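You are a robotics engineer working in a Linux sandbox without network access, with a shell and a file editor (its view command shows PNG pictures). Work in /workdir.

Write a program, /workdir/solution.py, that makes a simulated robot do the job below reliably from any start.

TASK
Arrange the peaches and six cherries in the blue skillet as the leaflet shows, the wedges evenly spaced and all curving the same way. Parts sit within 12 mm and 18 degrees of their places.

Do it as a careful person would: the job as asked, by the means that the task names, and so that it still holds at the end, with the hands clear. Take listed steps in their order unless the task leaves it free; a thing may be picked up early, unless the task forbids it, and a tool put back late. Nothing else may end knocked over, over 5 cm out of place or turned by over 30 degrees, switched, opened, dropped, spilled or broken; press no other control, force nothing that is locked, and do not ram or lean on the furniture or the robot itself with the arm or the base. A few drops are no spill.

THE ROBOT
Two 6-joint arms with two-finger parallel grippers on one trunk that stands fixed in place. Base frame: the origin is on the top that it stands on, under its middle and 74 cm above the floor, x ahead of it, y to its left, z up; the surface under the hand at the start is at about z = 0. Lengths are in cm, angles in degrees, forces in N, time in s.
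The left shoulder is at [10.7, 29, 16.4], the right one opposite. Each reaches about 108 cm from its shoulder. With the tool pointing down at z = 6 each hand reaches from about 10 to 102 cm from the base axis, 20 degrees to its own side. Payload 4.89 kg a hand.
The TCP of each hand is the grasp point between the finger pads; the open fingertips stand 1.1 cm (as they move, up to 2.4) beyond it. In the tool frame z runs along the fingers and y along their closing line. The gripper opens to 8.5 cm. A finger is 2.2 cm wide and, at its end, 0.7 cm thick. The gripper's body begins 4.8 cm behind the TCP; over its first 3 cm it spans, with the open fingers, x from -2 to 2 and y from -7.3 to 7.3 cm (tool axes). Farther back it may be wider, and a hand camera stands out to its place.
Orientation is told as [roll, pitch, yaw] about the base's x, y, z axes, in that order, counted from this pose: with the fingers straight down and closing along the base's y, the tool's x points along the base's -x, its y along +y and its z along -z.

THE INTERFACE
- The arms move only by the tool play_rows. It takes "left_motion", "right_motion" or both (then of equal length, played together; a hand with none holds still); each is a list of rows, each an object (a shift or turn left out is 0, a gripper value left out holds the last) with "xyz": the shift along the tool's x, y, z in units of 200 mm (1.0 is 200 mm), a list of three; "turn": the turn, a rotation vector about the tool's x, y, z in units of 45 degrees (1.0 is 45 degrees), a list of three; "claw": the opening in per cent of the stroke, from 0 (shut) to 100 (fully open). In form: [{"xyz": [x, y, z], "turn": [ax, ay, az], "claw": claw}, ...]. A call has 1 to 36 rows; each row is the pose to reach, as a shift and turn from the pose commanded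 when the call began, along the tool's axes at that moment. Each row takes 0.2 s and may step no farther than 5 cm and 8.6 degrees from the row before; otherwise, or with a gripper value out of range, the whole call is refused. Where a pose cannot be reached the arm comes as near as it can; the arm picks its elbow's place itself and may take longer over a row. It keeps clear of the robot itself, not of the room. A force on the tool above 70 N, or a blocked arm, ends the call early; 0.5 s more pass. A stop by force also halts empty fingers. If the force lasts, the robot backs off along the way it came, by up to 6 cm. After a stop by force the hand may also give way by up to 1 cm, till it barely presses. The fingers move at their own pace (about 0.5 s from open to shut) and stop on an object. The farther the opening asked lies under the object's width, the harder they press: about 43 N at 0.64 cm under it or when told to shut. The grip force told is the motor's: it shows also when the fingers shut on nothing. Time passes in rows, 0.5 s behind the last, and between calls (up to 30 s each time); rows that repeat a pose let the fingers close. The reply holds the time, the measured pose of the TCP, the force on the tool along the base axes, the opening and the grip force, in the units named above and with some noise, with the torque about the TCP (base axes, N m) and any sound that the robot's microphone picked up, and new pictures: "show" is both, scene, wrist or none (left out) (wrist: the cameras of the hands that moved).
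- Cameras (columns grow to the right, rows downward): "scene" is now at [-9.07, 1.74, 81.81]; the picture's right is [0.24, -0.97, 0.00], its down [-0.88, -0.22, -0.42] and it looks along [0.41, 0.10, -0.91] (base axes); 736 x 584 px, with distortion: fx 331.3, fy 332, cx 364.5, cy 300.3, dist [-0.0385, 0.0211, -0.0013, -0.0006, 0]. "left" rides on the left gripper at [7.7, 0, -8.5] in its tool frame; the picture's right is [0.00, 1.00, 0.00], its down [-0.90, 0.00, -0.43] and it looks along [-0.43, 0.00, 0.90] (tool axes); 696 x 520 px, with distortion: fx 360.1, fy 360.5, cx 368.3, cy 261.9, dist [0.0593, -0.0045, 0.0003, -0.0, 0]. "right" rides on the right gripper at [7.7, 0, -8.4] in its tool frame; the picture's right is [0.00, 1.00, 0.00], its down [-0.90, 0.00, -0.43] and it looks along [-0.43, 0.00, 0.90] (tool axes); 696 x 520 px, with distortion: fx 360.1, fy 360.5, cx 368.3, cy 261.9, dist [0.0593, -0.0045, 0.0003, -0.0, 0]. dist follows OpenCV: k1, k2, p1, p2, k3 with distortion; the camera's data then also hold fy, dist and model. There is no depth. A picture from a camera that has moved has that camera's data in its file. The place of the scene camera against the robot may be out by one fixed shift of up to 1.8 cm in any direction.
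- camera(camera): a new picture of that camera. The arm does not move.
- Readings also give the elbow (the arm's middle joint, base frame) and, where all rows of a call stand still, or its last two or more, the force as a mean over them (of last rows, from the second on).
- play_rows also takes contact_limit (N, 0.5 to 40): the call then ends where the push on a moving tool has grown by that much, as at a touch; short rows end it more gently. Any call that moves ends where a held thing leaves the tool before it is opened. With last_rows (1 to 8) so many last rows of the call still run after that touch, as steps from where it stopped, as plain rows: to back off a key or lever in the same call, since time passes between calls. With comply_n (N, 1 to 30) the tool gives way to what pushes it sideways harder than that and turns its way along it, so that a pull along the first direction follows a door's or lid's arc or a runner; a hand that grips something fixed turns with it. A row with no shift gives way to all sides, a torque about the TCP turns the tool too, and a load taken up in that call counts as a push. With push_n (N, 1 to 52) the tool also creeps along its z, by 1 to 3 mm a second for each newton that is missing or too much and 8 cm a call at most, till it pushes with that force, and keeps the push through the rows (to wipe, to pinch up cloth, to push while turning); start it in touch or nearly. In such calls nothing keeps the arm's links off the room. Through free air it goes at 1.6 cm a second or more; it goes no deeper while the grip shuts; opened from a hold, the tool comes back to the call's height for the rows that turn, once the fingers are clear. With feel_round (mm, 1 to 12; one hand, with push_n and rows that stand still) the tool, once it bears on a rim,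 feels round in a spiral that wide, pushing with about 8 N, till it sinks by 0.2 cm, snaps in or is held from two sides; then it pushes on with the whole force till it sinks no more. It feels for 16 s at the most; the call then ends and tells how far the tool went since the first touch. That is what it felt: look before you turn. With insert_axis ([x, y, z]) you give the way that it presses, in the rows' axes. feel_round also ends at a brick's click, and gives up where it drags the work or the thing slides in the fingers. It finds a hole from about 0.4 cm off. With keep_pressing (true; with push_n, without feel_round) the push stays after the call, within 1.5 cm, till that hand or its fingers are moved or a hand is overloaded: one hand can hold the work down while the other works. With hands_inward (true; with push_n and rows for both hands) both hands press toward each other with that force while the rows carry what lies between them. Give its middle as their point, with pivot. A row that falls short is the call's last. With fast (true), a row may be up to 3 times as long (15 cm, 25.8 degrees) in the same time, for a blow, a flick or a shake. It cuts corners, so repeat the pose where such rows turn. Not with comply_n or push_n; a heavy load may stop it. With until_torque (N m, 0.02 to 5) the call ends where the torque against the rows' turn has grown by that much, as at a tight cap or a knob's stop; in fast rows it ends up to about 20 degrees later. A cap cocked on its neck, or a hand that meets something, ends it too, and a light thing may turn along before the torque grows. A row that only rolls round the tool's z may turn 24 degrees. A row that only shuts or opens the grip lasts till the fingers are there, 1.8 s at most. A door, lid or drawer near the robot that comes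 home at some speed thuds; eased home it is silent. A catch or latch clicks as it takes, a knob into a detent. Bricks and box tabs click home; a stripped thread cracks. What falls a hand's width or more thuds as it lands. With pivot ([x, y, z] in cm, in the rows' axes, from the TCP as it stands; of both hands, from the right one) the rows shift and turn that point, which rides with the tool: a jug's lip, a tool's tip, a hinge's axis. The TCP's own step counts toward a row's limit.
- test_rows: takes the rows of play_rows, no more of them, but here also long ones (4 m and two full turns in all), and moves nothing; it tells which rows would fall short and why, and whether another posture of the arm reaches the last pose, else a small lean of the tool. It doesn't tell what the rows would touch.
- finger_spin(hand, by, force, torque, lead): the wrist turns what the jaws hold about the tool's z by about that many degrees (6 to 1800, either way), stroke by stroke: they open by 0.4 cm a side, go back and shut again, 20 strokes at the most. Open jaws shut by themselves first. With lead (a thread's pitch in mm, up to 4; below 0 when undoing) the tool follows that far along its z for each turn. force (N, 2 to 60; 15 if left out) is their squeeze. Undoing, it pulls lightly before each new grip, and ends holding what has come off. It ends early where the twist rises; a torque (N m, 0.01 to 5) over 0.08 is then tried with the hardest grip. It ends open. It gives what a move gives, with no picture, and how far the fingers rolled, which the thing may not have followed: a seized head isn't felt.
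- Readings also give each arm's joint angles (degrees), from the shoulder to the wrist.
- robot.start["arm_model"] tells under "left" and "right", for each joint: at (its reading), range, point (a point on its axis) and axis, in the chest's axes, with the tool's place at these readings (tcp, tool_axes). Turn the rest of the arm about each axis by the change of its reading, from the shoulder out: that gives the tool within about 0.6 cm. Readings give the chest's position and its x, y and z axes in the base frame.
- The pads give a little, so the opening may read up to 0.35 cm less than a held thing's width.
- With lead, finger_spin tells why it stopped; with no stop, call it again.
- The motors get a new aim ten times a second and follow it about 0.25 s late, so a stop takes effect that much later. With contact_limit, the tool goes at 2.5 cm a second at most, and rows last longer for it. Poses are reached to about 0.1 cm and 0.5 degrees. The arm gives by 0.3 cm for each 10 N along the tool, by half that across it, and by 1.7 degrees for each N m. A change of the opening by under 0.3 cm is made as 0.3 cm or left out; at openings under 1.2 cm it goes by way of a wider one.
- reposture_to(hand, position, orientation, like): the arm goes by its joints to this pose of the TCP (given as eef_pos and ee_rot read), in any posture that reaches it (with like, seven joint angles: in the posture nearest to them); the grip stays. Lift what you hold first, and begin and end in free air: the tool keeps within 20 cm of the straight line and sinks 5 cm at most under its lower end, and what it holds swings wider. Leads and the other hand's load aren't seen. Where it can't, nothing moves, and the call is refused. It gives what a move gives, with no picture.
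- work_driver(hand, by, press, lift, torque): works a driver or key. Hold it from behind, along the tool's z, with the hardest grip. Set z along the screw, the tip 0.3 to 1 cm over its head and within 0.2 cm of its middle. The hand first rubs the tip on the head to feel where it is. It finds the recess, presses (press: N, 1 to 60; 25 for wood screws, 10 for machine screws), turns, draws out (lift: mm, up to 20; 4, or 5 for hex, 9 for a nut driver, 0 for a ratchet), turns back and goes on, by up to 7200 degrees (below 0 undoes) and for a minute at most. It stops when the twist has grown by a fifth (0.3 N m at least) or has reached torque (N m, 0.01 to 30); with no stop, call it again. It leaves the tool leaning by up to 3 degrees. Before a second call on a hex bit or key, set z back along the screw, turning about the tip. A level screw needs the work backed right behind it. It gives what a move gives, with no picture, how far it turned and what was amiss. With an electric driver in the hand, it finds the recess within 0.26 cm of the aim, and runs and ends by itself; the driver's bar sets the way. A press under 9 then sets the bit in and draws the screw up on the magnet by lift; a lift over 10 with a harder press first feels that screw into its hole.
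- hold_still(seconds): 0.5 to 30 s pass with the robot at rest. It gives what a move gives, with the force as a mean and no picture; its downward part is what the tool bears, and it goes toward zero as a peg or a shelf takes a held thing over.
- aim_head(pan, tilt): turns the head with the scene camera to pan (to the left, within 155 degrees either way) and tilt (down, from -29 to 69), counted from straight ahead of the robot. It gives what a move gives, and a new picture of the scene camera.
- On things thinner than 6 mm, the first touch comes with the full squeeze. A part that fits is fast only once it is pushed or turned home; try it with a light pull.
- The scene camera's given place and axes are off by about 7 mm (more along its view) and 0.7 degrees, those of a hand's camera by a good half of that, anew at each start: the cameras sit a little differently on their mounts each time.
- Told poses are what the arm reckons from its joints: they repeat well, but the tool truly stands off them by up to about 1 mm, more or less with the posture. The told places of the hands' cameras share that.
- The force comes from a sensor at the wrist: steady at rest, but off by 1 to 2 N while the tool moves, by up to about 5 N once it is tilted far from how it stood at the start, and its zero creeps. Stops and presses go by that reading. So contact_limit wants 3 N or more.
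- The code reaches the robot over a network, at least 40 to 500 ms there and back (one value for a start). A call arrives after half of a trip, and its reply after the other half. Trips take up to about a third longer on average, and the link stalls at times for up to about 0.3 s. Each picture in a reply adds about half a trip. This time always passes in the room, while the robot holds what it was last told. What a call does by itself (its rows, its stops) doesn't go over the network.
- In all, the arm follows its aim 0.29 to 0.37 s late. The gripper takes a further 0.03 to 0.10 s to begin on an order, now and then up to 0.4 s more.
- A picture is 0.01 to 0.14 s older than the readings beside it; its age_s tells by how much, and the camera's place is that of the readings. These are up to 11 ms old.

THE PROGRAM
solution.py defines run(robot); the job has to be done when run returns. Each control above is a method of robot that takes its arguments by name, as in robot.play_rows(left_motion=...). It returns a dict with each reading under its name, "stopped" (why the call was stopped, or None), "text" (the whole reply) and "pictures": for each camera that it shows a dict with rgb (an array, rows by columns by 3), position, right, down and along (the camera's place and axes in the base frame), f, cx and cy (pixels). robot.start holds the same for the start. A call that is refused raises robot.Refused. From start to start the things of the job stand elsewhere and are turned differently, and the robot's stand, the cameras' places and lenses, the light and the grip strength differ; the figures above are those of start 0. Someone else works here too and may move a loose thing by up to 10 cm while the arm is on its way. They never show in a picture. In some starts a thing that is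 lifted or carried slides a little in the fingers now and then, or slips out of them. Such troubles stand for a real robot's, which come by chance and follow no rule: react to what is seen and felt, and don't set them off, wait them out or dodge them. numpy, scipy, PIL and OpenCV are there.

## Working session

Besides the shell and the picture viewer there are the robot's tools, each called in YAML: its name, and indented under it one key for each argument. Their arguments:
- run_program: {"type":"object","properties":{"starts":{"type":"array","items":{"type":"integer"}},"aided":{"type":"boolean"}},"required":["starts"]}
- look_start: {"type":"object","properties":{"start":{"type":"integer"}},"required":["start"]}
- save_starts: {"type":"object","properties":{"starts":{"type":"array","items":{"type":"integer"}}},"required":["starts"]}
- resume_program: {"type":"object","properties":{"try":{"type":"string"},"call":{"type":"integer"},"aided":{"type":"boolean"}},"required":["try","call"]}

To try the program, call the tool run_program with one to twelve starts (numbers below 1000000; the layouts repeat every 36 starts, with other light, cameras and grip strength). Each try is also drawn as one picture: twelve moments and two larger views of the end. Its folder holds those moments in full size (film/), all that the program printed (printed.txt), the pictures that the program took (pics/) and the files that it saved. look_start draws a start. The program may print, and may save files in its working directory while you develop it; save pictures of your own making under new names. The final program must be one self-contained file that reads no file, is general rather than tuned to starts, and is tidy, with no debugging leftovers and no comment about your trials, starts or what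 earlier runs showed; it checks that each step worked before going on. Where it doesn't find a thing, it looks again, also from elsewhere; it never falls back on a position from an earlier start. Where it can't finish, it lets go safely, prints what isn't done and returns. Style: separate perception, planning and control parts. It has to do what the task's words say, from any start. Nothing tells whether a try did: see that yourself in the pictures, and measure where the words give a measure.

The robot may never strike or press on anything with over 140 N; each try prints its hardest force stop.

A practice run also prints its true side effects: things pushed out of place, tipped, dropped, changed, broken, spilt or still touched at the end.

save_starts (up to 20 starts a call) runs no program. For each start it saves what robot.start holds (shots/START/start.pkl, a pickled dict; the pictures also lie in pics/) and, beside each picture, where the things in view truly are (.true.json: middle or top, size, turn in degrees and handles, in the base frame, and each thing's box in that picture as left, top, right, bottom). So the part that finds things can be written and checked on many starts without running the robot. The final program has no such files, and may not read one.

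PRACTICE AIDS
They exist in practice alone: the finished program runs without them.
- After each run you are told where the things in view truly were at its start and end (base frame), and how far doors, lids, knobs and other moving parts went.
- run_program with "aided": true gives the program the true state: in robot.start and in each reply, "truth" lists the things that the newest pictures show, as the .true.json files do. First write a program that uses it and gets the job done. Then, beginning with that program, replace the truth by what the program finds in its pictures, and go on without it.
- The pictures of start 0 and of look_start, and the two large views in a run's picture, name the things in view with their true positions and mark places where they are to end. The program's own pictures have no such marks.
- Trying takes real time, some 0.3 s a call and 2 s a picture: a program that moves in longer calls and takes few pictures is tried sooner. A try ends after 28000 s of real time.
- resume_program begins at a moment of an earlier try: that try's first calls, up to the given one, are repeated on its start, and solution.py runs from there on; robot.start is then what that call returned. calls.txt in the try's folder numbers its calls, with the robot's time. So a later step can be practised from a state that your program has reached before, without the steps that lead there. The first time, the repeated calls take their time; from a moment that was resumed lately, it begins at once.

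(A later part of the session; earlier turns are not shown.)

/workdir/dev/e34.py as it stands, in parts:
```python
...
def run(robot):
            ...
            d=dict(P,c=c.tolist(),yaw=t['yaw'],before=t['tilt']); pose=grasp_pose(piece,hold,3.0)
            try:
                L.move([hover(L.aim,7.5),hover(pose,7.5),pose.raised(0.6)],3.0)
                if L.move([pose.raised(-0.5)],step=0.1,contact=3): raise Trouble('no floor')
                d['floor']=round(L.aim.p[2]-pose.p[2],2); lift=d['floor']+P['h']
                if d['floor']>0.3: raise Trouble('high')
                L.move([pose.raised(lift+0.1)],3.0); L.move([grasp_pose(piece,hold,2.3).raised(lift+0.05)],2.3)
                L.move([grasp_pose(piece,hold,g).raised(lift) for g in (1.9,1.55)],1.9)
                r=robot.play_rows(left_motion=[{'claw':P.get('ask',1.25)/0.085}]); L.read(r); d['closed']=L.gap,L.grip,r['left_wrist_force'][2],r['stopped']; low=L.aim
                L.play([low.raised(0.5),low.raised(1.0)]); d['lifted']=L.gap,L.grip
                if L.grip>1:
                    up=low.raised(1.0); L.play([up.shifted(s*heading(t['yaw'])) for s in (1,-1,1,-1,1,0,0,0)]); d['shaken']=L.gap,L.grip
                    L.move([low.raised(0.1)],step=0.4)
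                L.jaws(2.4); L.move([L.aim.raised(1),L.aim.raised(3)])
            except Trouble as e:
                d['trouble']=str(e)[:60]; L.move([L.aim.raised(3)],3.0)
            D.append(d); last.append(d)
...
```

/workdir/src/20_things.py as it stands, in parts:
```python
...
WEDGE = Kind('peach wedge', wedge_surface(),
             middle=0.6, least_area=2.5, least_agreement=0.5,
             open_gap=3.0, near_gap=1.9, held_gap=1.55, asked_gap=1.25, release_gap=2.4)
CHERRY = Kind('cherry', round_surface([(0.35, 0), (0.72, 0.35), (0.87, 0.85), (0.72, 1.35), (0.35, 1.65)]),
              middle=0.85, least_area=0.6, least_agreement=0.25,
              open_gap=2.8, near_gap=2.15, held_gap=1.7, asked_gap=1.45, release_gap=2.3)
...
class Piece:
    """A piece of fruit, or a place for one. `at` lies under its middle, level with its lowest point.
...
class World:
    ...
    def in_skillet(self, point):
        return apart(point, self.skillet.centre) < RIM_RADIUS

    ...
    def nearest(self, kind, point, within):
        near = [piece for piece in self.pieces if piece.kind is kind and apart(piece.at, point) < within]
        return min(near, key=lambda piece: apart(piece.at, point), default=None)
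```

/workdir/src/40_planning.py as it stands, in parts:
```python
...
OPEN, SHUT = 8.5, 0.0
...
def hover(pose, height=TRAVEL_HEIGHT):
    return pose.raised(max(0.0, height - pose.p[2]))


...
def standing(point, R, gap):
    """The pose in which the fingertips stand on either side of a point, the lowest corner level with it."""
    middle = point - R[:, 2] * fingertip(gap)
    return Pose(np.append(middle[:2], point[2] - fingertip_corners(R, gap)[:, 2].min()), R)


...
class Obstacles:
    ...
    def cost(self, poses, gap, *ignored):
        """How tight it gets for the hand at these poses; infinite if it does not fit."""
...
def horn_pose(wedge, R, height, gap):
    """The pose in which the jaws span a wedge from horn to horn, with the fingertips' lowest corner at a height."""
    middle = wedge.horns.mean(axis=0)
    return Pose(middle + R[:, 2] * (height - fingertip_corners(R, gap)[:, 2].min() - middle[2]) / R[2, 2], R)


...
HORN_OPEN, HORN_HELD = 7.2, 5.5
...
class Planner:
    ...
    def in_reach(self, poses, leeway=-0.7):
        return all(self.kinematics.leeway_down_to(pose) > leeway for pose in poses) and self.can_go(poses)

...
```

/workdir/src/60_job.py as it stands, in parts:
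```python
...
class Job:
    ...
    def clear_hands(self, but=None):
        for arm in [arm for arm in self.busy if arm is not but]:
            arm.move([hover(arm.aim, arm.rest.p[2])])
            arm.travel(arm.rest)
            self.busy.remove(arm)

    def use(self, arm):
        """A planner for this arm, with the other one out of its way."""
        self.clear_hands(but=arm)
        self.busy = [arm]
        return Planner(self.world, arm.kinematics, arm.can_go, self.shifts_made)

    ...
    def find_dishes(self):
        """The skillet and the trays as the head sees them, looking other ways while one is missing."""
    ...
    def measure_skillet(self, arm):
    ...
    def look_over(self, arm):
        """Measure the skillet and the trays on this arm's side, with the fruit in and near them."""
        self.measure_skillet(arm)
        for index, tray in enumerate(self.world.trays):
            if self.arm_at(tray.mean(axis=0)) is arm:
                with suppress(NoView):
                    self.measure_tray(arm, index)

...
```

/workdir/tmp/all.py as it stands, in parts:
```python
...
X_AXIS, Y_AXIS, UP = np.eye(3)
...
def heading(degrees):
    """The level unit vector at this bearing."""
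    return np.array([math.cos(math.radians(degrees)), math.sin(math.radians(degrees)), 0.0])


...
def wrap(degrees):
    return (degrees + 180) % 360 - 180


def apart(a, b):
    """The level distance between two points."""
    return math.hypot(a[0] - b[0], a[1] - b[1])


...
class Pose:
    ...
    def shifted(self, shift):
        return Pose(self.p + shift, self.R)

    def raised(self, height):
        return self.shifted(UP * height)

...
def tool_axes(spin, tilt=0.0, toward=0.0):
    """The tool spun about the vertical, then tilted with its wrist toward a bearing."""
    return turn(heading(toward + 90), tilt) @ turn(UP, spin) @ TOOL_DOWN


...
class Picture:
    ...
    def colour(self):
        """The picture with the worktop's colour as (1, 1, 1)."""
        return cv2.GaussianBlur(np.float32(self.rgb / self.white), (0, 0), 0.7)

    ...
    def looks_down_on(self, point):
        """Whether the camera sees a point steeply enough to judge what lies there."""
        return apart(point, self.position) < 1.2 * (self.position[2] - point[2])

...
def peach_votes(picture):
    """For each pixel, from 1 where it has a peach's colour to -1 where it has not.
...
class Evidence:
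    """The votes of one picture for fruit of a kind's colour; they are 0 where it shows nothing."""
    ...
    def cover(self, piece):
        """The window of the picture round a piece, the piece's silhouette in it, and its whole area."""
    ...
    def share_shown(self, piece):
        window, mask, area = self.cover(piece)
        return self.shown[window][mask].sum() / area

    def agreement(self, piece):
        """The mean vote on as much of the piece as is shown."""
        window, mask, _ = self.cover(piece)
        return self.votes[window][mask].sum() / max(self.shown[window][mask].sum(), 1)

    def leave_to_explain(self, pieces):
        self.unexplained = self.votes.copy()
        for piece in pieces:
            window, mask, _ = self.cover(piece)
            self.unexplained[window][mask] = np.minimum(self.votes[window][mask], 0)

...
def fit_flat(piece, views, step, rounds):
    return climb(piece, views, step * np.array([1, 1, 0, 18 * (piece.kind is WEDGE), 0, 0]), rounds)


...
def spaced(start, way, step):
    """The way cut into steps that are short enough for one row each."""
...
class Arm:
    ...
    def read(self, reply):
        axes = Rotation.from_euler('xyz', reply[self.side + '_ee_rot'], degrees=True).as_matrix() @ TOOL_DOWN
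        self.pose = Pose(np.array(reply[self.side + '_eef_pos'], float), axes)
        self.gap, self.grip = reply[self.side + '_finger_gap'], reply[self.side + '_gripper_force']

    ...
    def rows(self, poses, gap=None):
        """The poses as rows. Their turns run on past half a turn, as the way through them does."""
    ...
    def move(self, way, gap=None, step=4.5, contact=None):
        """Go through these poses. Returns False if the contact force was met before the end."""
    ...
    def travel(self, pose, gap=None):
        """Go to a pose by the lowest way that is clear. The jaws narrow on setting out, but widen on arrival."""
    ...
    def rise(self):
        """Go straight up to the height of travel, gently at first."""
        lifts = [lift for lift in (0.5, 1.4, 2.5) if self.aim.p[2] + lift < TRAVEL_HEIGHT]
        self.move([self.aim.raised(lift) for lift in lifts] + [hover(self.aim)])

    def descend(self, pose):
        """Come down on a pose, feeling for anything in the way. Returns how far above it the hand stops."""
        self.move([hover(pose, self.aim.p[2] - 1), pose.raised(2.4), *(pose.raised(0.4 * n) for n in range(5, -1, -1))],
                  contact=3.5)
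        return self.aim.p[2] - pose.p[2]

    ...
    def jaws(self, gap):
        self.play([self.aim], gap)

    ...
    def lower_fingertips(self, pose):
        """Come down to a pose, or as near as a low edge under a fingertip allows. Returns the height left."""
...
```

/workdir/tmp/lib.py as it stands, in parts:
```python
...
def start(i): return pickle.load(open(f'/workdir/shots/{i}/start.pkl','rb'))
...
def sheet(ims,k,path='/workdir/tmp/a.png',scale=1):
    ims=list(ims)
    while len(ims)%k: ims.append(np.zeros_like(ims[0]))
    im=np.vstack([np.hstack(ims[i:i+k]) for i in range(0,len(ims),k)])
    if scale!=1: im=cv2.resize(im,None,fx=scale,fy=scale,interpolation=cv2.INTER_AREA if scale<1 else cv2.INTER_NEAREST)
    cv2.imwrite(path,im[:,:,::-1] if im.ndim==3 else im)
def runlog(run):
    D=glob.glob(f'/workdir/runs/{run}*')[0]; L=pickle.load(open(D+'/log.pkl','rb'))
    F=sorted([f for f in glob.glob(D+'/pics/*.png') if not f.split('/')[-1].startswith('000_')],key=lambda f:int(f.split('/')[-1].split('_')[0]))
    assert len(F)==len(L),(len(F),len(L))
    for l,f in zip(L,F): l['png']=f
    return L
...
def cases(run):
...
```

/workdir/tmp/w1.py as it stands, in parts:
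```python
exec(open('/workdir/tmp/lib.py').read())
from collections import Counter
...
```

View /workdir/tmp/a.png

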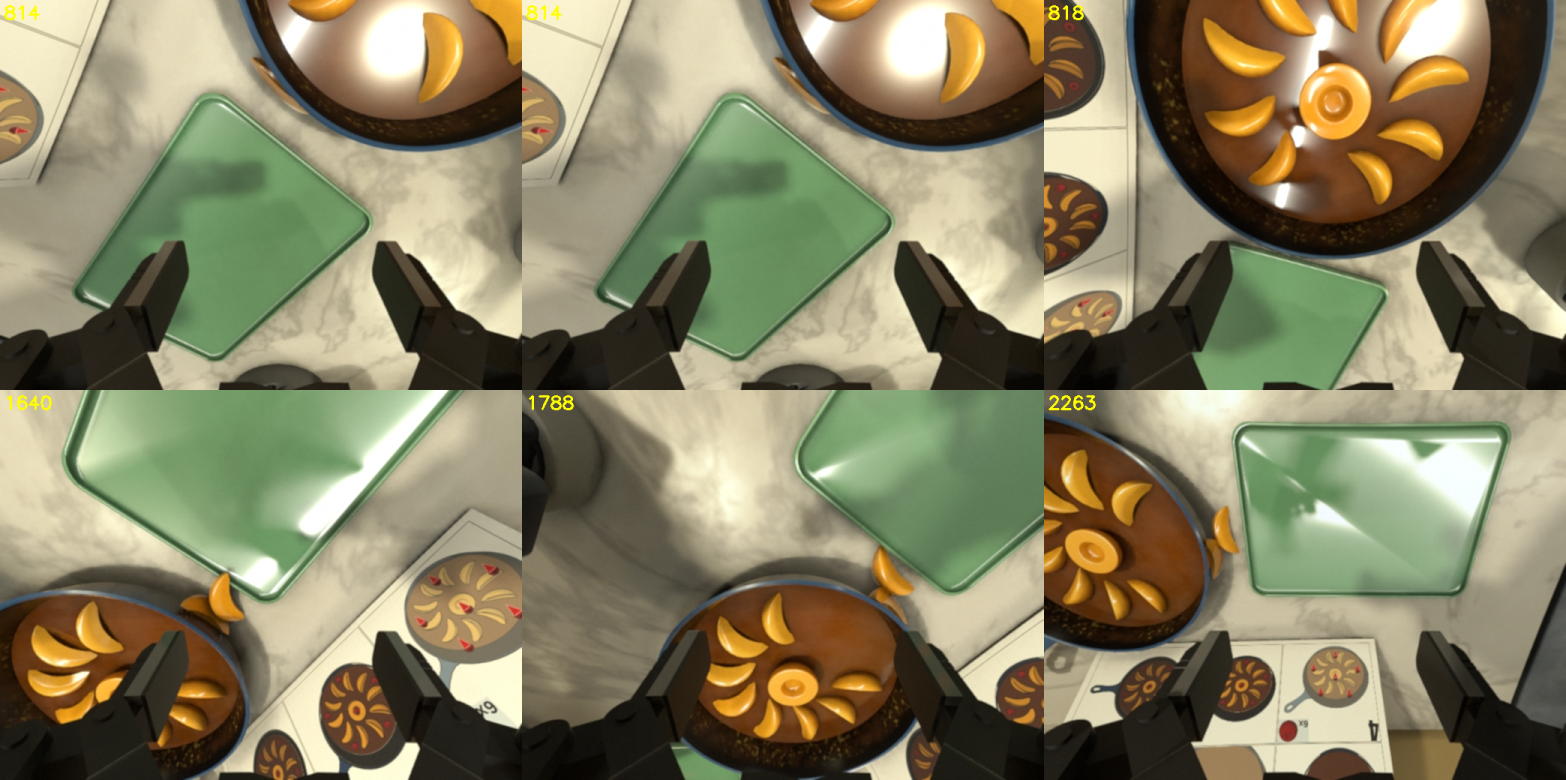

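```bash
cd /workdir; awk '$1>=1290 && $1<=1296 || $1>=1326 && $1<=1331|| $1>=1398 && $1<=1403 || $1>=1506 && $1<=1511' runs/054_start30/trace.txt | grep -E " \. " | cut -c1-130; python3 - <<'EOF'
exec(open('tmp/lib.py').read())
ims=[]
for run,ns in (('054_start30',[1283,1286]),('054_start11',[65,140]),('054_start10',[264,398])):
    L=runlog(run)
    for n in ns:
        l=min([l for l in L if l['cam']!=['scene']],key=lambda l:abs(l['n']-n)); im=cv2.imread(l['png'])[:,:,::-1].copy()
        cv2.putText(im,run[4:]+' '+str(l['n']),(5,25),0,0.8,(255,255,0),2); ims.append(im)
    if '30' in run: w=min(L,key=lambda l:abs(l['n']-1290))['world']; print(w['centre'],w['trays'],[t for t in min(L,key=lambda l:abs(l['n']-1286))['truth'] if t['centre'][1]>9])
sheet(ims,3,scale=0.75)
EOF
awk '$1>=226 && $1<=240' runs/054_start23/trace.txt | grep -v seen | cut -c1-170
```

```text
1294 1427.4      . l 21 [25.74 11.41 11.02] gap 7.19 grip 0.0 F [ 0.5  0.9 -0.2]  
1295 1430.7       . l 9 [25.72 11.4   5.8 ] gap 7.23 grip 0.1 F [-0.8  2.9  0.9] stopped in row 4 (left hand): the force on the to
1296 1432.3    . l 4 [25.77 11.39 11.01] gap 7.19 grip 0.1 F [ 0.   0.7 -0.7]  
1330 1457.7      . l 7 [25.94 11.64 10.99] gap 7.19 grip 0.1 F [-0.4  0.7  0.1]  
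1331 1460.9       . l 9 [25.92 11.65  5.75] gap 7.23 grip 0.4 F [-1.1  2.4  1.2] stopped in row 4 (left hand): the force on the to
1402 1530.3      . l 21 [25.87 11.55 10.97] gap 7.23 grip 0.0 F [-0.4  1.5 -0.1]  
1403 1533.5       . l 9 [25.89 11.57  5.82] gap 7.23 grip 0.2 F [-1.2  2.5  0.9] stopped in row 4 (left hand): the force on the to
1510 1642.7      . l 7 [25.57 11.56 10.9 ] gap 7.23 grip 0.0 F [-0.4  1.1 -0.3]  
1511 1645.9       . l 8 [25.54 11.59  5.69] gap 7.23 grip 0.1 F [-0.8  2.   0.7] stopped in row 4 (left hand): the force on the to
[34.95 -3.    0.  ] [array([[ 26.98, -43.6 ,   0.  ],
       [ 15.3 , -39.41,   0.  ],
       [ 22.99, -17.96,   0.  ],
       [ 34.67, -22.15,   0.  ]]), array([[21.58, 14.87,  0.  ],
       [14.68, 43.9 ,  0.  ],
       [35.01, 48.73,  0.  ],
       [41.91, 19.7 ,  0.  ]])] [{'name': 'peach wedge', 'centre': [25.3, 11.8, 1.2], 'size': [6.2, 2.6, 2.1], 'yaw': 75.0, 'tilt': 60, 'foot_top_z': [-1.2, 3.7]}, {'name': 'fruit platter', 'centre': [28.2, 31.8, 0.6], 'size': [30.0, 21.0, 1.2], 'yaw': -77.0, 'tilt': 0, 'foot_top_z': [0.0, 1.2]}]
 226  321.4       . l 5 [33.37 36.57 11.  ] gap 1.57 grip 6.6 F [-1.  -1.4  0. ]  
 226  321.4     deliver left [wedge[29.06 12.25  0.9 ]/138 s180 t26 c0.0] 1 5
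 228  328.8      . l 31 [28.11 11.28 11.07] gap 1.57 grip 6.9 F [-0.1  0.1 -1.1]  
 229  328.8      put P[28.15 11.25  3.9 ]
 230  332.8       . l 8 [28.1 11.3  5.6] gap 1.60 grip 7.5 F [ 0.1 -0.1 -0.7] stopped in row 6 (left hand): the force on the tool changed by as much as was asked; the c 
 231  334.6       . l 4 [28.08 11.27 11.02] gap 1.60 grip 7.2 F [-0.6  0.1 -1.6]  
 231  334.6       -> False
 231  334.6      measure_skillet left
 234  338.8       . l 13 [31.19 10.33 26.01] gap 1.51 grip 5.9 F [-0.3 -0.1 -0.6]  
 238  342.4       . l 4 [38.52  3.7  26.05] gap 1.51 grip 6.0 F [-0.2  0.  -0.5]  
 239  342.4         count {'peach half': 1, 'peach wedge': 9, 'cherry': 6}
 239  342.4      TROUBLE there is no room for the peach wedge
 239  342.4     TROUBLE there is no room for the peach wedge
 239  342.4    TROUBLE there is no room for the peach wedge
 239  342.4   take_stock
```

View /workdir/tmp/a.png

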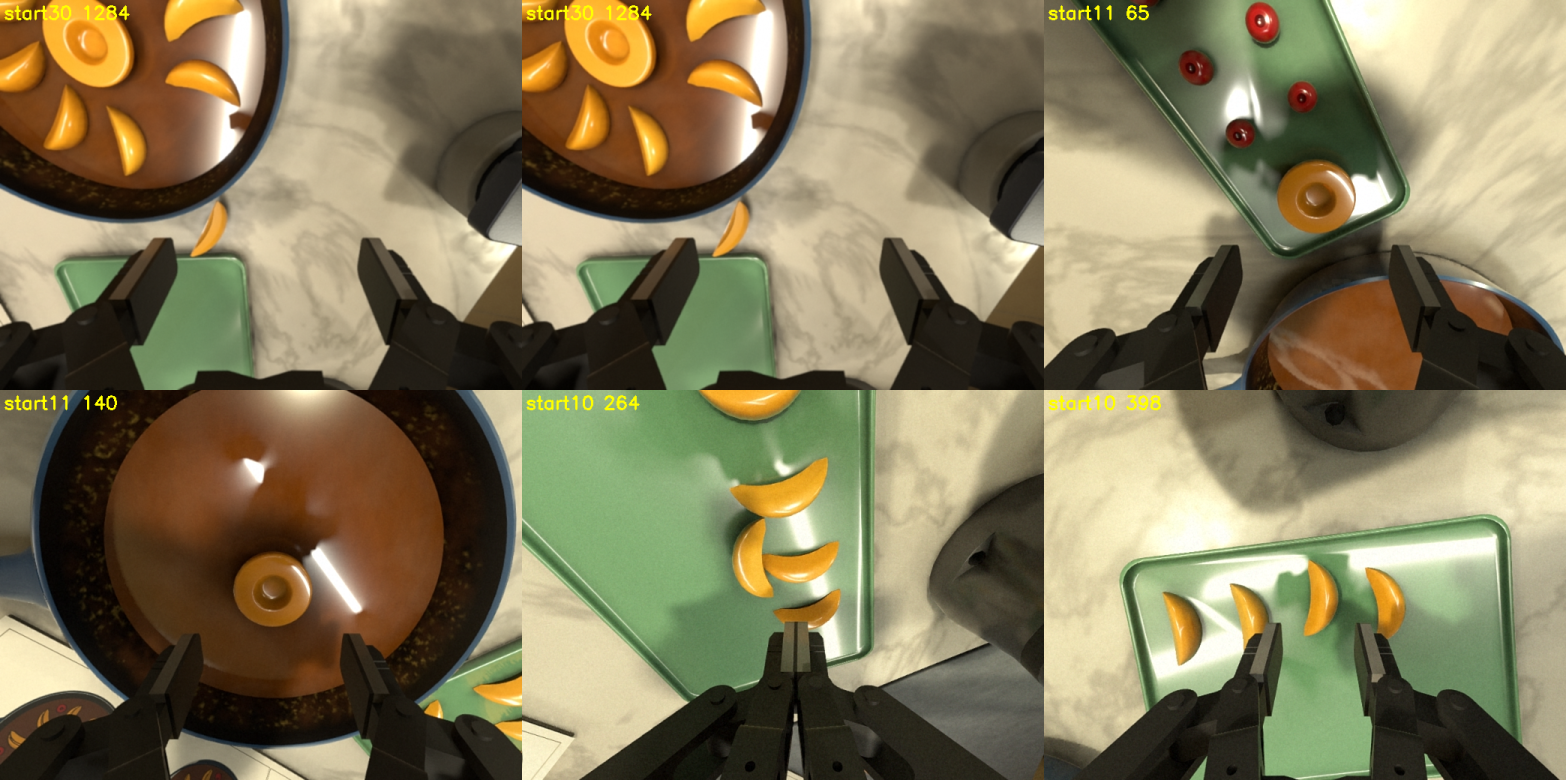

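```bash
cd /workdir; cat > tmp/q1.py <<'EOF'
exec(open('/workdir/tmp/lib.py').read())
ims=[]
for run,ns in (('054_start11',[65,140]),('054_start10',[264,398]),('054_start24',[1500]),('054_start30',[997])):
    for l,pic,world,T in cases(run):
        if l['n'] in ns:
            hand=l['arms'][l['cam'][0]]; 
            v=peach_votes(pic); ims.append(np.hstack([pic.rgb,np.uint8(np.dstack([127+127*v]*3))]))
            for p in world.pieces:
                if p.kind is not CHERRY and apart(p.at,hand['p'])<6:
                    view=Evidence(pic,p.kind,world.skillet,world.in_skillet(p.at)); view.leave_to_explain([o for o in world.pieces if o is not p and o.kind is not CHERRY])
                    _,now=fit_flat(p,[view],0.5,4); t=min(T,key=lambda t:apart(t.at,p.at))
                    w,m,_=view.cover(t)
                    print(run,l['n'],p.kind.name,p.at,round(p.yaw),'now',now.at,round(now.yaw),'true',t.at,t.yaw,t.t['tilt'],'agr %.2f shown %.2f'%(view.agreement(now),view.share_shown(p)),np.percentile(pic.colour[w][m],[25,50,75],axis=0).round(2).tolist())
sheet(ims,2,scale=0.55)
EOF
python3 tmp/q1.py | cut -c1-260; python3 - <<'EOF'
exec(open('/workdir/tmp/lib.py').read())
L=runlog('054_start23')
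for l in L:
    if 220<l['n']<242: print(l['n'],[(t['centre'],t['yaw'],t['tilt']) for t in l['truth'] if 'wedge' in t['name'] and t['centre'][1]<18])
EOF
python3 tmp/ts.py 054_start23 150 240;  awk '$1>=160 && $1<=226' runs/054_start23/trace.txt | grep -E "seen|count|deliver|fetch|->" | cut -c1-150
```

```text
054_start11 65 peach half [ 26.72 -21.28   0.5 ] 0 now [ 26.66 -21.34   0.5 ] 0 true [ 26.6 -21.3   0.5] -106.0 0 agr 0.39 shown 1.00 [[0.79, 0.49, 0.12], [0.91, 0.59, 0.21], [0.99, 0.67, 0.42]]
054_start11 140 peach half [35.04 -3.    0.9 ] 53 now [34.99 -2.96  0.9 ] 53 true [35.  -3.   0.9] -92.0 0 agr 0.11 shown 1.00 [[0.69, 0.44, 0.11], [0.79, 0.5, 0.18], [0.88, 0.58, 0.32]]
054_start10 264 peach wedge [23.06 31.12  0.5 ] -22 now [22.99 31.28  0.5 ] -20 true [22.9 31.2  0.5] -21.0 25 agr 0.99 shown 1.00 [[1.08, 0.76, 0.17], [1.12, 0.8, 0.21], [1.21, 0.92, 0.4]]
054_start10 264 peach wedge [21.58 25.75  0.5 ] -13 now [21.59 25.81  0.5 ] -13 true [21.5 25.8  0.5] -12.0 25 agr 0.99 shown 1.00 [[1.08, 0.82, 0.22], [1.15, 0.87, 0.25], [1.2, 0.93, 0.37]]
054_start10 264 peach wedge [25.93 28.45  0.5 ] 243 now [26.21 29.29  0.5 ] 245 true [25.8 28.7  1. ] -115.0 7 agr 0.99 shown 1.00 [[0.97, 0.75, 0.25], [1.16, 0.9, 0.36], [1.24, 1.01, 0.42]]
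054_start10 398 peach wedge [21.5  25.73  0.5 ] -12 now [21.68 25.69  0.5 ] -14 true [21.5 25.8  0.5] -12.0 25 agr 0.97 shown 0.57 [[0.56, 0.52, 0.24], [0.97, 0.75, 0.36], [1.17, 0.95, 0.45]]
054_start10 398 peach wedge [23.02 31.13  0.5 ] -22 now [22.22 31.61  0.5 ] -26 true [22.2 31.6  0.5] -26.0 25 agr 0.98 shown 0.66 [[1.01, 0.76, 0.21], [1.14, 0.82, 0.26], [1.21, 0.89, 0.32]]
054_start10 398 peach wedge [24.46 36.45  0.5 ] -11 now [24.35 36.54  0.5 ] -7 true [24.4 36.5  0.5] -11.0 25 agr 0.98 shown 0.81 [[0.85, 0.62, 0.17], [1.08, 0.78, 0.21], [1.16, 0.82, 0.31]]
054_start24 1500 peach wedge [36.99 -4.69  0.9 ] 31 now [36.73 -4.25  0.9 ] 31 true [36.8 -4.3  0.9] 30.0 25 agr 0.99 shown 1.00 [[0.86, 0.56, 0.11], [0.98, 0.65, 0.14], [1.13, 0.79, 0.19]]
054_start24 1500 peach wedge [37.73 -8.96  0.9 ] -4 now [37.6  -9.01  0.9 ] -5 true [37.6 -9.   0.9] -6.0 25 agr 0.99 shown 1.00 [[0.87, 0.6, 0.15], [1.04, 0.74, 0.19], [1.18, 0.87, 0.25]]
054_start30 997 peach wedge [21.33 40.12  0.5 ] -29 now [21.37 42.06  0.5 ] -11 true [21.2 42.1  0.5] -10.0 25 agr 0.99 shown 1.00 [[0.86, 0.64, 0.2], [0.98, 0.72, 0.21], [1.06, 0.79, 0.25]]
229 [([40.7, 1.7, 1.5], -41.0, 25), ([42.6, 6.0, 1.5], -5.0, 25), ([29.2, 12.3, 1.5], 138.0, 25), ([29.2, 12.4, 8.9], 138.0, 24), ([36.2, -0.6, 1.5], -78.0, 25)]
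235 [([40.7, 1.7, 1.5], -41.0, 25), ([42.6, 6.0, 1.5], -5.0, 25), ([29.2, 12.3, 1.5], 138.0, 25), ([30.9, 10.6, 23.3], -132.0, 48), ([36.2, -0.6, 1.5], -78.0, 25)]
239 [([40.7, 1.7, 1.5], -41.0, 25), ([42.6, 6.0, 1.5], -5.0, 25), ([29.2, 12.3, 1.5], 138.0, 25), ([38.3, 3.9, 23.3], -132.0, 48), ([36.2, -0.6, 1.5], -78.0, 25)]
159 deliver l 1 9
161 TROUBLE the peach wedge slipped out of the jaws
205 deliver l 1 9
226 deliver l 1 5
239 TROUBLE there is no room for the peach wedge
 171  247.9        seen  half[34.81  7.17  0.9 ]/60 err 0.09 0 tilt 0 z 2.1
 171  247.9        seen wedge[40.74  1.74  0.9 ]/-41 err 0.06 -0 tilt 25 z 1.5
 171  247.9        seen wedge[42.61  6.13  0.9 ]/-6 err 0.13 -1 tilt 25 z 1.5
 171  247.9        seen wedge[29.17 12.34  0.9 ]/138 err 0.05 0 tilt 25 z 1.5
 171  247.9        seen wedge[34.73 -1.27  0.9 ]/-92 err 0.04 -1 tilt 25 z 1.5
 171  247.9        seen wedge[22.74 32.58  0.5 ]/-15 err 0.28 -1 tilt 25 z 1.1
 171  247.9        count {'peach half': 1, 'peach wedge': 9, 'cherry': 6}
 179  255.2        seen wedge[29.24 11.97  0.9 ]/138 err 0.33 0 tilt 25 z 1.5
 179  255.2        seen wedge[28.44 53.63  0.5 ]/-14 err 0.06 1 tilt 25 z 1.1
 179  255.2        seen wedge[25.63 42.98  0.5 ]/-22 err 0.03 -1 tilt 25 z 1.1
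 179  255.2        seen wedge[27.05 48.3   0.5 ]/-11 err 0.05 0 tilt 25 z 1.1
 179  255.2        seen wedge[33.11 35.24  0.5 ]/-17 err 0.13 1 tilt 25 z 1.1
 179  255.2        seen wedge[22.83 32.31  0.5 ]/-15 err 0.13 -1 tilt 25 z 1.1
 179  255.2        seen wedge[24.24 37.63  0.5 ]/-13 err 0.16 -1 tilt 25 z 1.1
 179  255.2        count {'peach wedge': 10, 'peach half': 1, 'cherry': 6}
 191  268.6       seen  half[34.77  7.24  0.9 ]/60 err 0.14 0 tilt 0 z 2.1
 191  268.6       seen wedge[40.76  1.77  0.9 ]/-42 err 0.10 -1 tilt 25 z 1.5
 191  268.6       seen wedge[42.62  6.17  0.9 ]/-5 err 0.17 -0 tilt 25 z 1.5
 191  268.6       seen wedge[34.73 -1.35  0.9 ]/-92 err 0.05 -1 tilt 25 z 1.5
 191  268.6       seen herry[ 21.91 -13.4    0.5 ]/0 err 0.13 -0 tilt 0 z 1.3
 191  268.6       count {'peach half': 1, 'peach wedge': 9, 'cherry': 6}
 195  268.6     fetch left wedge[34.73 -1.35  0.9 ]/-92 [wedge[34.73 -1.35  0.9 ]/-92 s0 t26 c1.6]
 198  273.9       -> wedge[34.72 -1.41  0.9 ]/-92 err 0.11 -1 tilt 25 z 1.5
 205  287.7     deliver left [wedge[36.45 -0.61  0.9 ]/-78 s0 t26 c1.0] 1 9
 212  297.2       -> wedge[36.25 -0.59  0.9 ]/-77 err 0.05 1 tilt 25 z 1.5
 216  297.2     fetch left wedge[33.11 35.24  0.5 ]/-17 [wedge[33.11 35.24  0.5 ]/-17 s180 t26 c0.0]
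 219  307.8       -> wedge[32.99 35.27  0.5 ]/-17 err 0.03 1 tilt 25 z 1.1
 226  321.4     deliver left [wedge[29.06 12.25  0.9 ]/138 s180 t26 c0.0] 1 5
```

View /workdir/tmp/a.png

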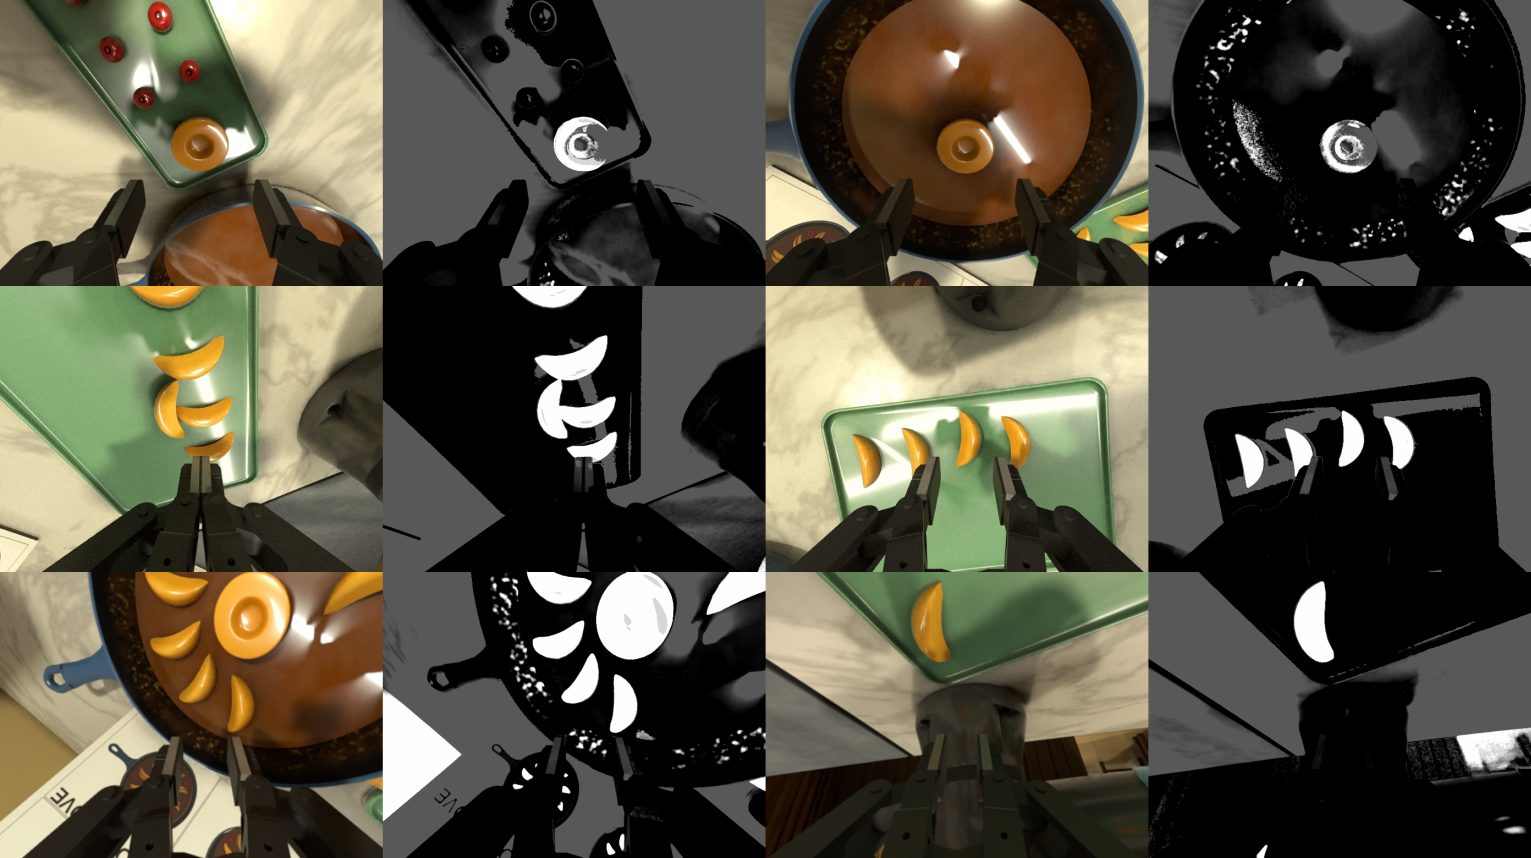

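```bash
cd /workdir; cat > tmp/q1.py <<'EOF'
exec(open('/workdir/tmp/lib.py').read())
C=[c for c in cases('054_start23') if 180<c[0]['n']<=191]; world=C[0][2]; pics=[c[1] for c in C]
views=[Evidence(p,WEDGE,world.skillet,True) for p in pics]; p=world.nearest(WEDGE,np.array([29.2,12.3,0]),2)
print(p.at,[(v.picture.looks_down_on(p.at),round(v.share_shown(p),2),round(v.agreement(p),2)) for v in views])
q=Piece(WEDGE,np.array([29.2,12.3,.9]),138);print([(v.picture.looks_down_on(q.at),round(v.share_shown(q),2),round(v.agreement(q),2)) for v in views])
EOF
python3 tmp/q1.py; cat tmp/mk.sh; cat dev/e41.py | head -50
```

```text
[29.24 11.97  0.9 ] [(np.True_, np.float64(0.0), np.float32(0.0)), (np.True_, np.float64(0.8), np.float64(0.86)), (np.True_, np.float64(0.8), np.float64(0.46))]
[(np.True_, np.float64(0.0), np.float32(0.0)), (np.True_, np.float64(0.74), np.float64(0.99)), (np.True_, np.float64(0.74), np.float64(0.74))]
#!/bin/bash
# usage: mk.sh dev/eNN.py "extra lines"
cd /workdir; cat src/*.py $1 > solution.py; echo -e "$2" >> solution.py; python3 -c "compile(open('solution.py').read(),'s','exec')"

import json, time as _t
np.set_printoptions(precision=2, suppress=True)
def horns(p): return np.array([p.surface[0].mean(axis=0), p.surface[-1].mean(axis=0)])
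def end_pose(p, R, gap, depth, floor):
    h=horns(p); m=h.mean(axis=0); m[2]=h[:,2].min()
    pose=Pose(m-R[:,2]*(fingertip(gap)-depth),R)
    low=(pose.p+fingertip_corners(R,gap))[:,2].min()
    return pose.raised(max(0,floor+0.12-low))
def run(robot):
    rng=np.random.default_rng(int(robot.start['left_eef_pos'][0]*100)+SEED); t0=_t.time()
    job=Job(robot); job.world=job.find_dishes(); L=job.left; job.look_over(L); W=job.world; C=W.skillet.centre
    def truth(point):
        L.travel(job.use(L).view(point,22,L.aim.spin))
        return [t for t in robot.camera(camera='left')['truth'] if t['name']=='peach wedge']
    def brief(t): return '%s/%.0f t%.0f'%(np.array(t['centre']),t['yaw'],t['tilt'])
    def close(p,R,depth,floor,thr,log,lift=0):
        for g in (6.6,6.3,6.0,5.7,5.4,5.1,4.8):
            L.move([end_pose(p,R,g,depth,floor).raised(lift)],g); log.append('%.1f:%.2f/%.1f'%(g,L.gap,L.grip))
            if L.grip>thr: return g
        return None
    def stance(p,tilts,depth,floor):
        pl=job.use(L); opts=[]
        for spin,tilt in product((90,-90),tilts):
            R=tool_axes(p.yaw+spin,abs(tilt),p.yaw+90*np.sign(tilt)); pose=end_pose(p,R,7.2,depth,floor)
            c=pl.obstacles.cost([pose],7.2,p)
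            if c<3 and pl.in_reach([pose],0): opts.append((c+abs(wrap(p.yaw+spin-pl.kinematics.outward(p.at)))/300,spin,tilt,R))
        return min(opts,key=lambda o:o[0]) if opts else None
    def odd_trial(p,t):
        log=['ODD',brief(t),'fit %s/%.0f r%.0f p%.0f'%(p.at,wrap(p.yaw),p.roll,p.pitch)]; floor=W.floor_at(p.at); depth=rng.choice([0.7,1.1]); thr=rng.choice([1.5,4])
        try:
            st=stance(p,(0,),depth,floor)
            if not st: log.append('nostance'); return
            _,spin,tilt,R=st; pose=end_pose(p,R,7.2,depth,floor); L.travel(hover(pose),7.2)
            log.append('depth %.1f early %.2f'%(depth,L.descend(pose)))
            g=close(p,R,depth,floor,thr,log)
            if g is None: L.jaws(7.2); L.rise(); return
            z=L.aim.p[2]; L.move([L.aim.raised(d) for d in (0.5,1.4,2.5,5)]); log.append('up %.2f/%.1f'%(L.gap,L.grip))
            if L.grip<0.8: L.jaws(7.2); L.rise(); return
            mode=rng.choice(['back','arc','tilt'],p=[.6,.25,.15]); log.append(mode)
            # a roomy spot in the skillet
            pl=job.use(L); spots=[C+r*heading(a)+UP*0.9 for r in (0,3,6) for a in range(0,360,30)]
            spot=max(spots,key=lambda s:min(apart(q,s) for q in pl.obstacles.near(s,p,20))+rng.random())
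            shift=(spot-p.at)*[1,1,0]+UP*(0.9-p.at[2])
            held=Pose(L.aim.p*[1,1,0]+UP*z+shift,R); axis=horns(p).mean(axis=0)+shift
            if mode=='back':
                L.move([hover(L.aim),hover(held)]); log.append('carried %.2f/%.1f'%(L.gap,L.grip)); log.append('early %.2f'%L.descend(held.raised(0.1)))
            else:
                out=pl.kinematics.outward(spot); side=min((p.yaw+90,p.yaw-90),key=lambda b:abs(wrap(b-out-180))); ax=heading(side+90); d=heading(side)
                def about(deg,sh): T=turn(ax,deg); return Pose(axis+sh+T@(held.p-axis),T@R)
```

```bash
cd /workdir; cat > dev/e42.py <<'EOF'

import time as _t
np.set_printoptions(precision=2, suppress=True)
def run(robot):
    rng=np.random.default_rng(int(robot.start['left_eef_pos'][0]*100)); t0=_t.time()
    job=Job(robot); job.world=job.find_dishes(); L=job.left; job.look_over(L); W=job.world
    def truth(name): return [t for t in robot.camera(camera='left')['truth'] if t['name']==name]
    def brief(t): return '%s/%.0f t%.0f'%(np.array(t['centre']),t['yaw'],t['tilt'])
    for k,p in enumerate([p for p in W.pieces if p.kind is WEDGE]):
        mode=['h.15','h0','feel'][k%3]; off=rng.choice([0,0,0.6]); lean=rng.choice([0,0,0,-15,15]); log=[mode,'off %.1f lean %d'%(off,lean)]
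        pl=job.use(L); q=replace(p,at=p.at+off*heading(p.yaw+90))
        poses=[horn_pose(q,tool_axes(p.yaw+s,lean,p.yaw+90),p.at[2]+(0.15 if mode=='h.15' else 0),HORN_HELD) for s in (90,-90)]
        poses=[x for x in poses if pl.in_reach([x],0) and pl.obstacles.cost([x],7.2,p)<5]
        if not poses: print('noreach',p.at); continue
        pose=poses[0]
        try:
            L.travel(hover(pose),HORN_OPEN); L.lower_fingertips(pose)
            if mode=='feel':
                L.jaws(6.6); L.move([pose.raised(-1)],step=0.1,contact=3); log.append('floor %.2f'%(L.aim.p[2]-pose.p[2])); L.move([L.aim.raised(0.3)])
            for g in np.arange(6.3,5.0,-0.3):
                L.jaws(g); log.append('%.2f/%.1f'%(L.gap,L.grip))
                if L.grip>3.5: break
            a=L.aim; L.rise(); log.append('up %.2f/%.1f'%(L.gap,L.grip))
            if L.grip>1:
                L.travel(L.aim.shifted(np.array([5,-10,0]))); L.travel(hover(a)); log.append('carried %.1f'%L.grip); L.descend(a.raised(0.1))
            L.jaws(HORN_OPEN); L.rise(); log.append('was %s/%.0f'%(p.at,wrap(p.yaw))); log.append(brief(min(truth('peach wedge'),key=lambda t:apart(t['centre'],p.at))))
        except Trouble as e: log.append(str(e)); L.rise()
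        print(*log)
    for b,inside in ((-90,True),(90,False),(180,True),(-20,True)):
        C=W.skillet.centre; d=heading(b); pl=job.use(L)
        at=C+d*(11.7 if inside else -15.3)+UP*3.5
        opts=[standing(at,tool_axes(b+s),SHUT) for s in (90,-90)]; opts=[x for x in opts if pl.in_reach([x,x.shifted(4*d)],0)]
        if not opts: print('noreach'); continue
        pose=opts[0]; L.travel(hover(pose),SHUT); e=L.descend(pose); F=[]
        for s in (1,1.7,2.4,3.1):
            r=robot.play_rows(**L.rows(spaced(L.aim,[pose.shifted(s*d)],0.3)),contact_limit=35); L.read(r); L.aim=L.pose; F.append((np.array(r['left_wrist_force']).round(0).tolist(),bool(r['stopped'])))
        L.move([L.aim.shifted(-0.5*d)]); L.rise(); h=W.skillet.handle; W.skillet.centre=C+2.2*d; job.measure_skillet(L)
        print('draw',b,inside,'early %.1f'%e,F,'moved',W.skillet.centre-C,'turned %.1f'%(W.skillet.handle-h))
    job.clear_hands(); print(_t.time()-t0)
EOF
tmp/mk.sh dev/e42.py ""
```

```text
(no output)
```

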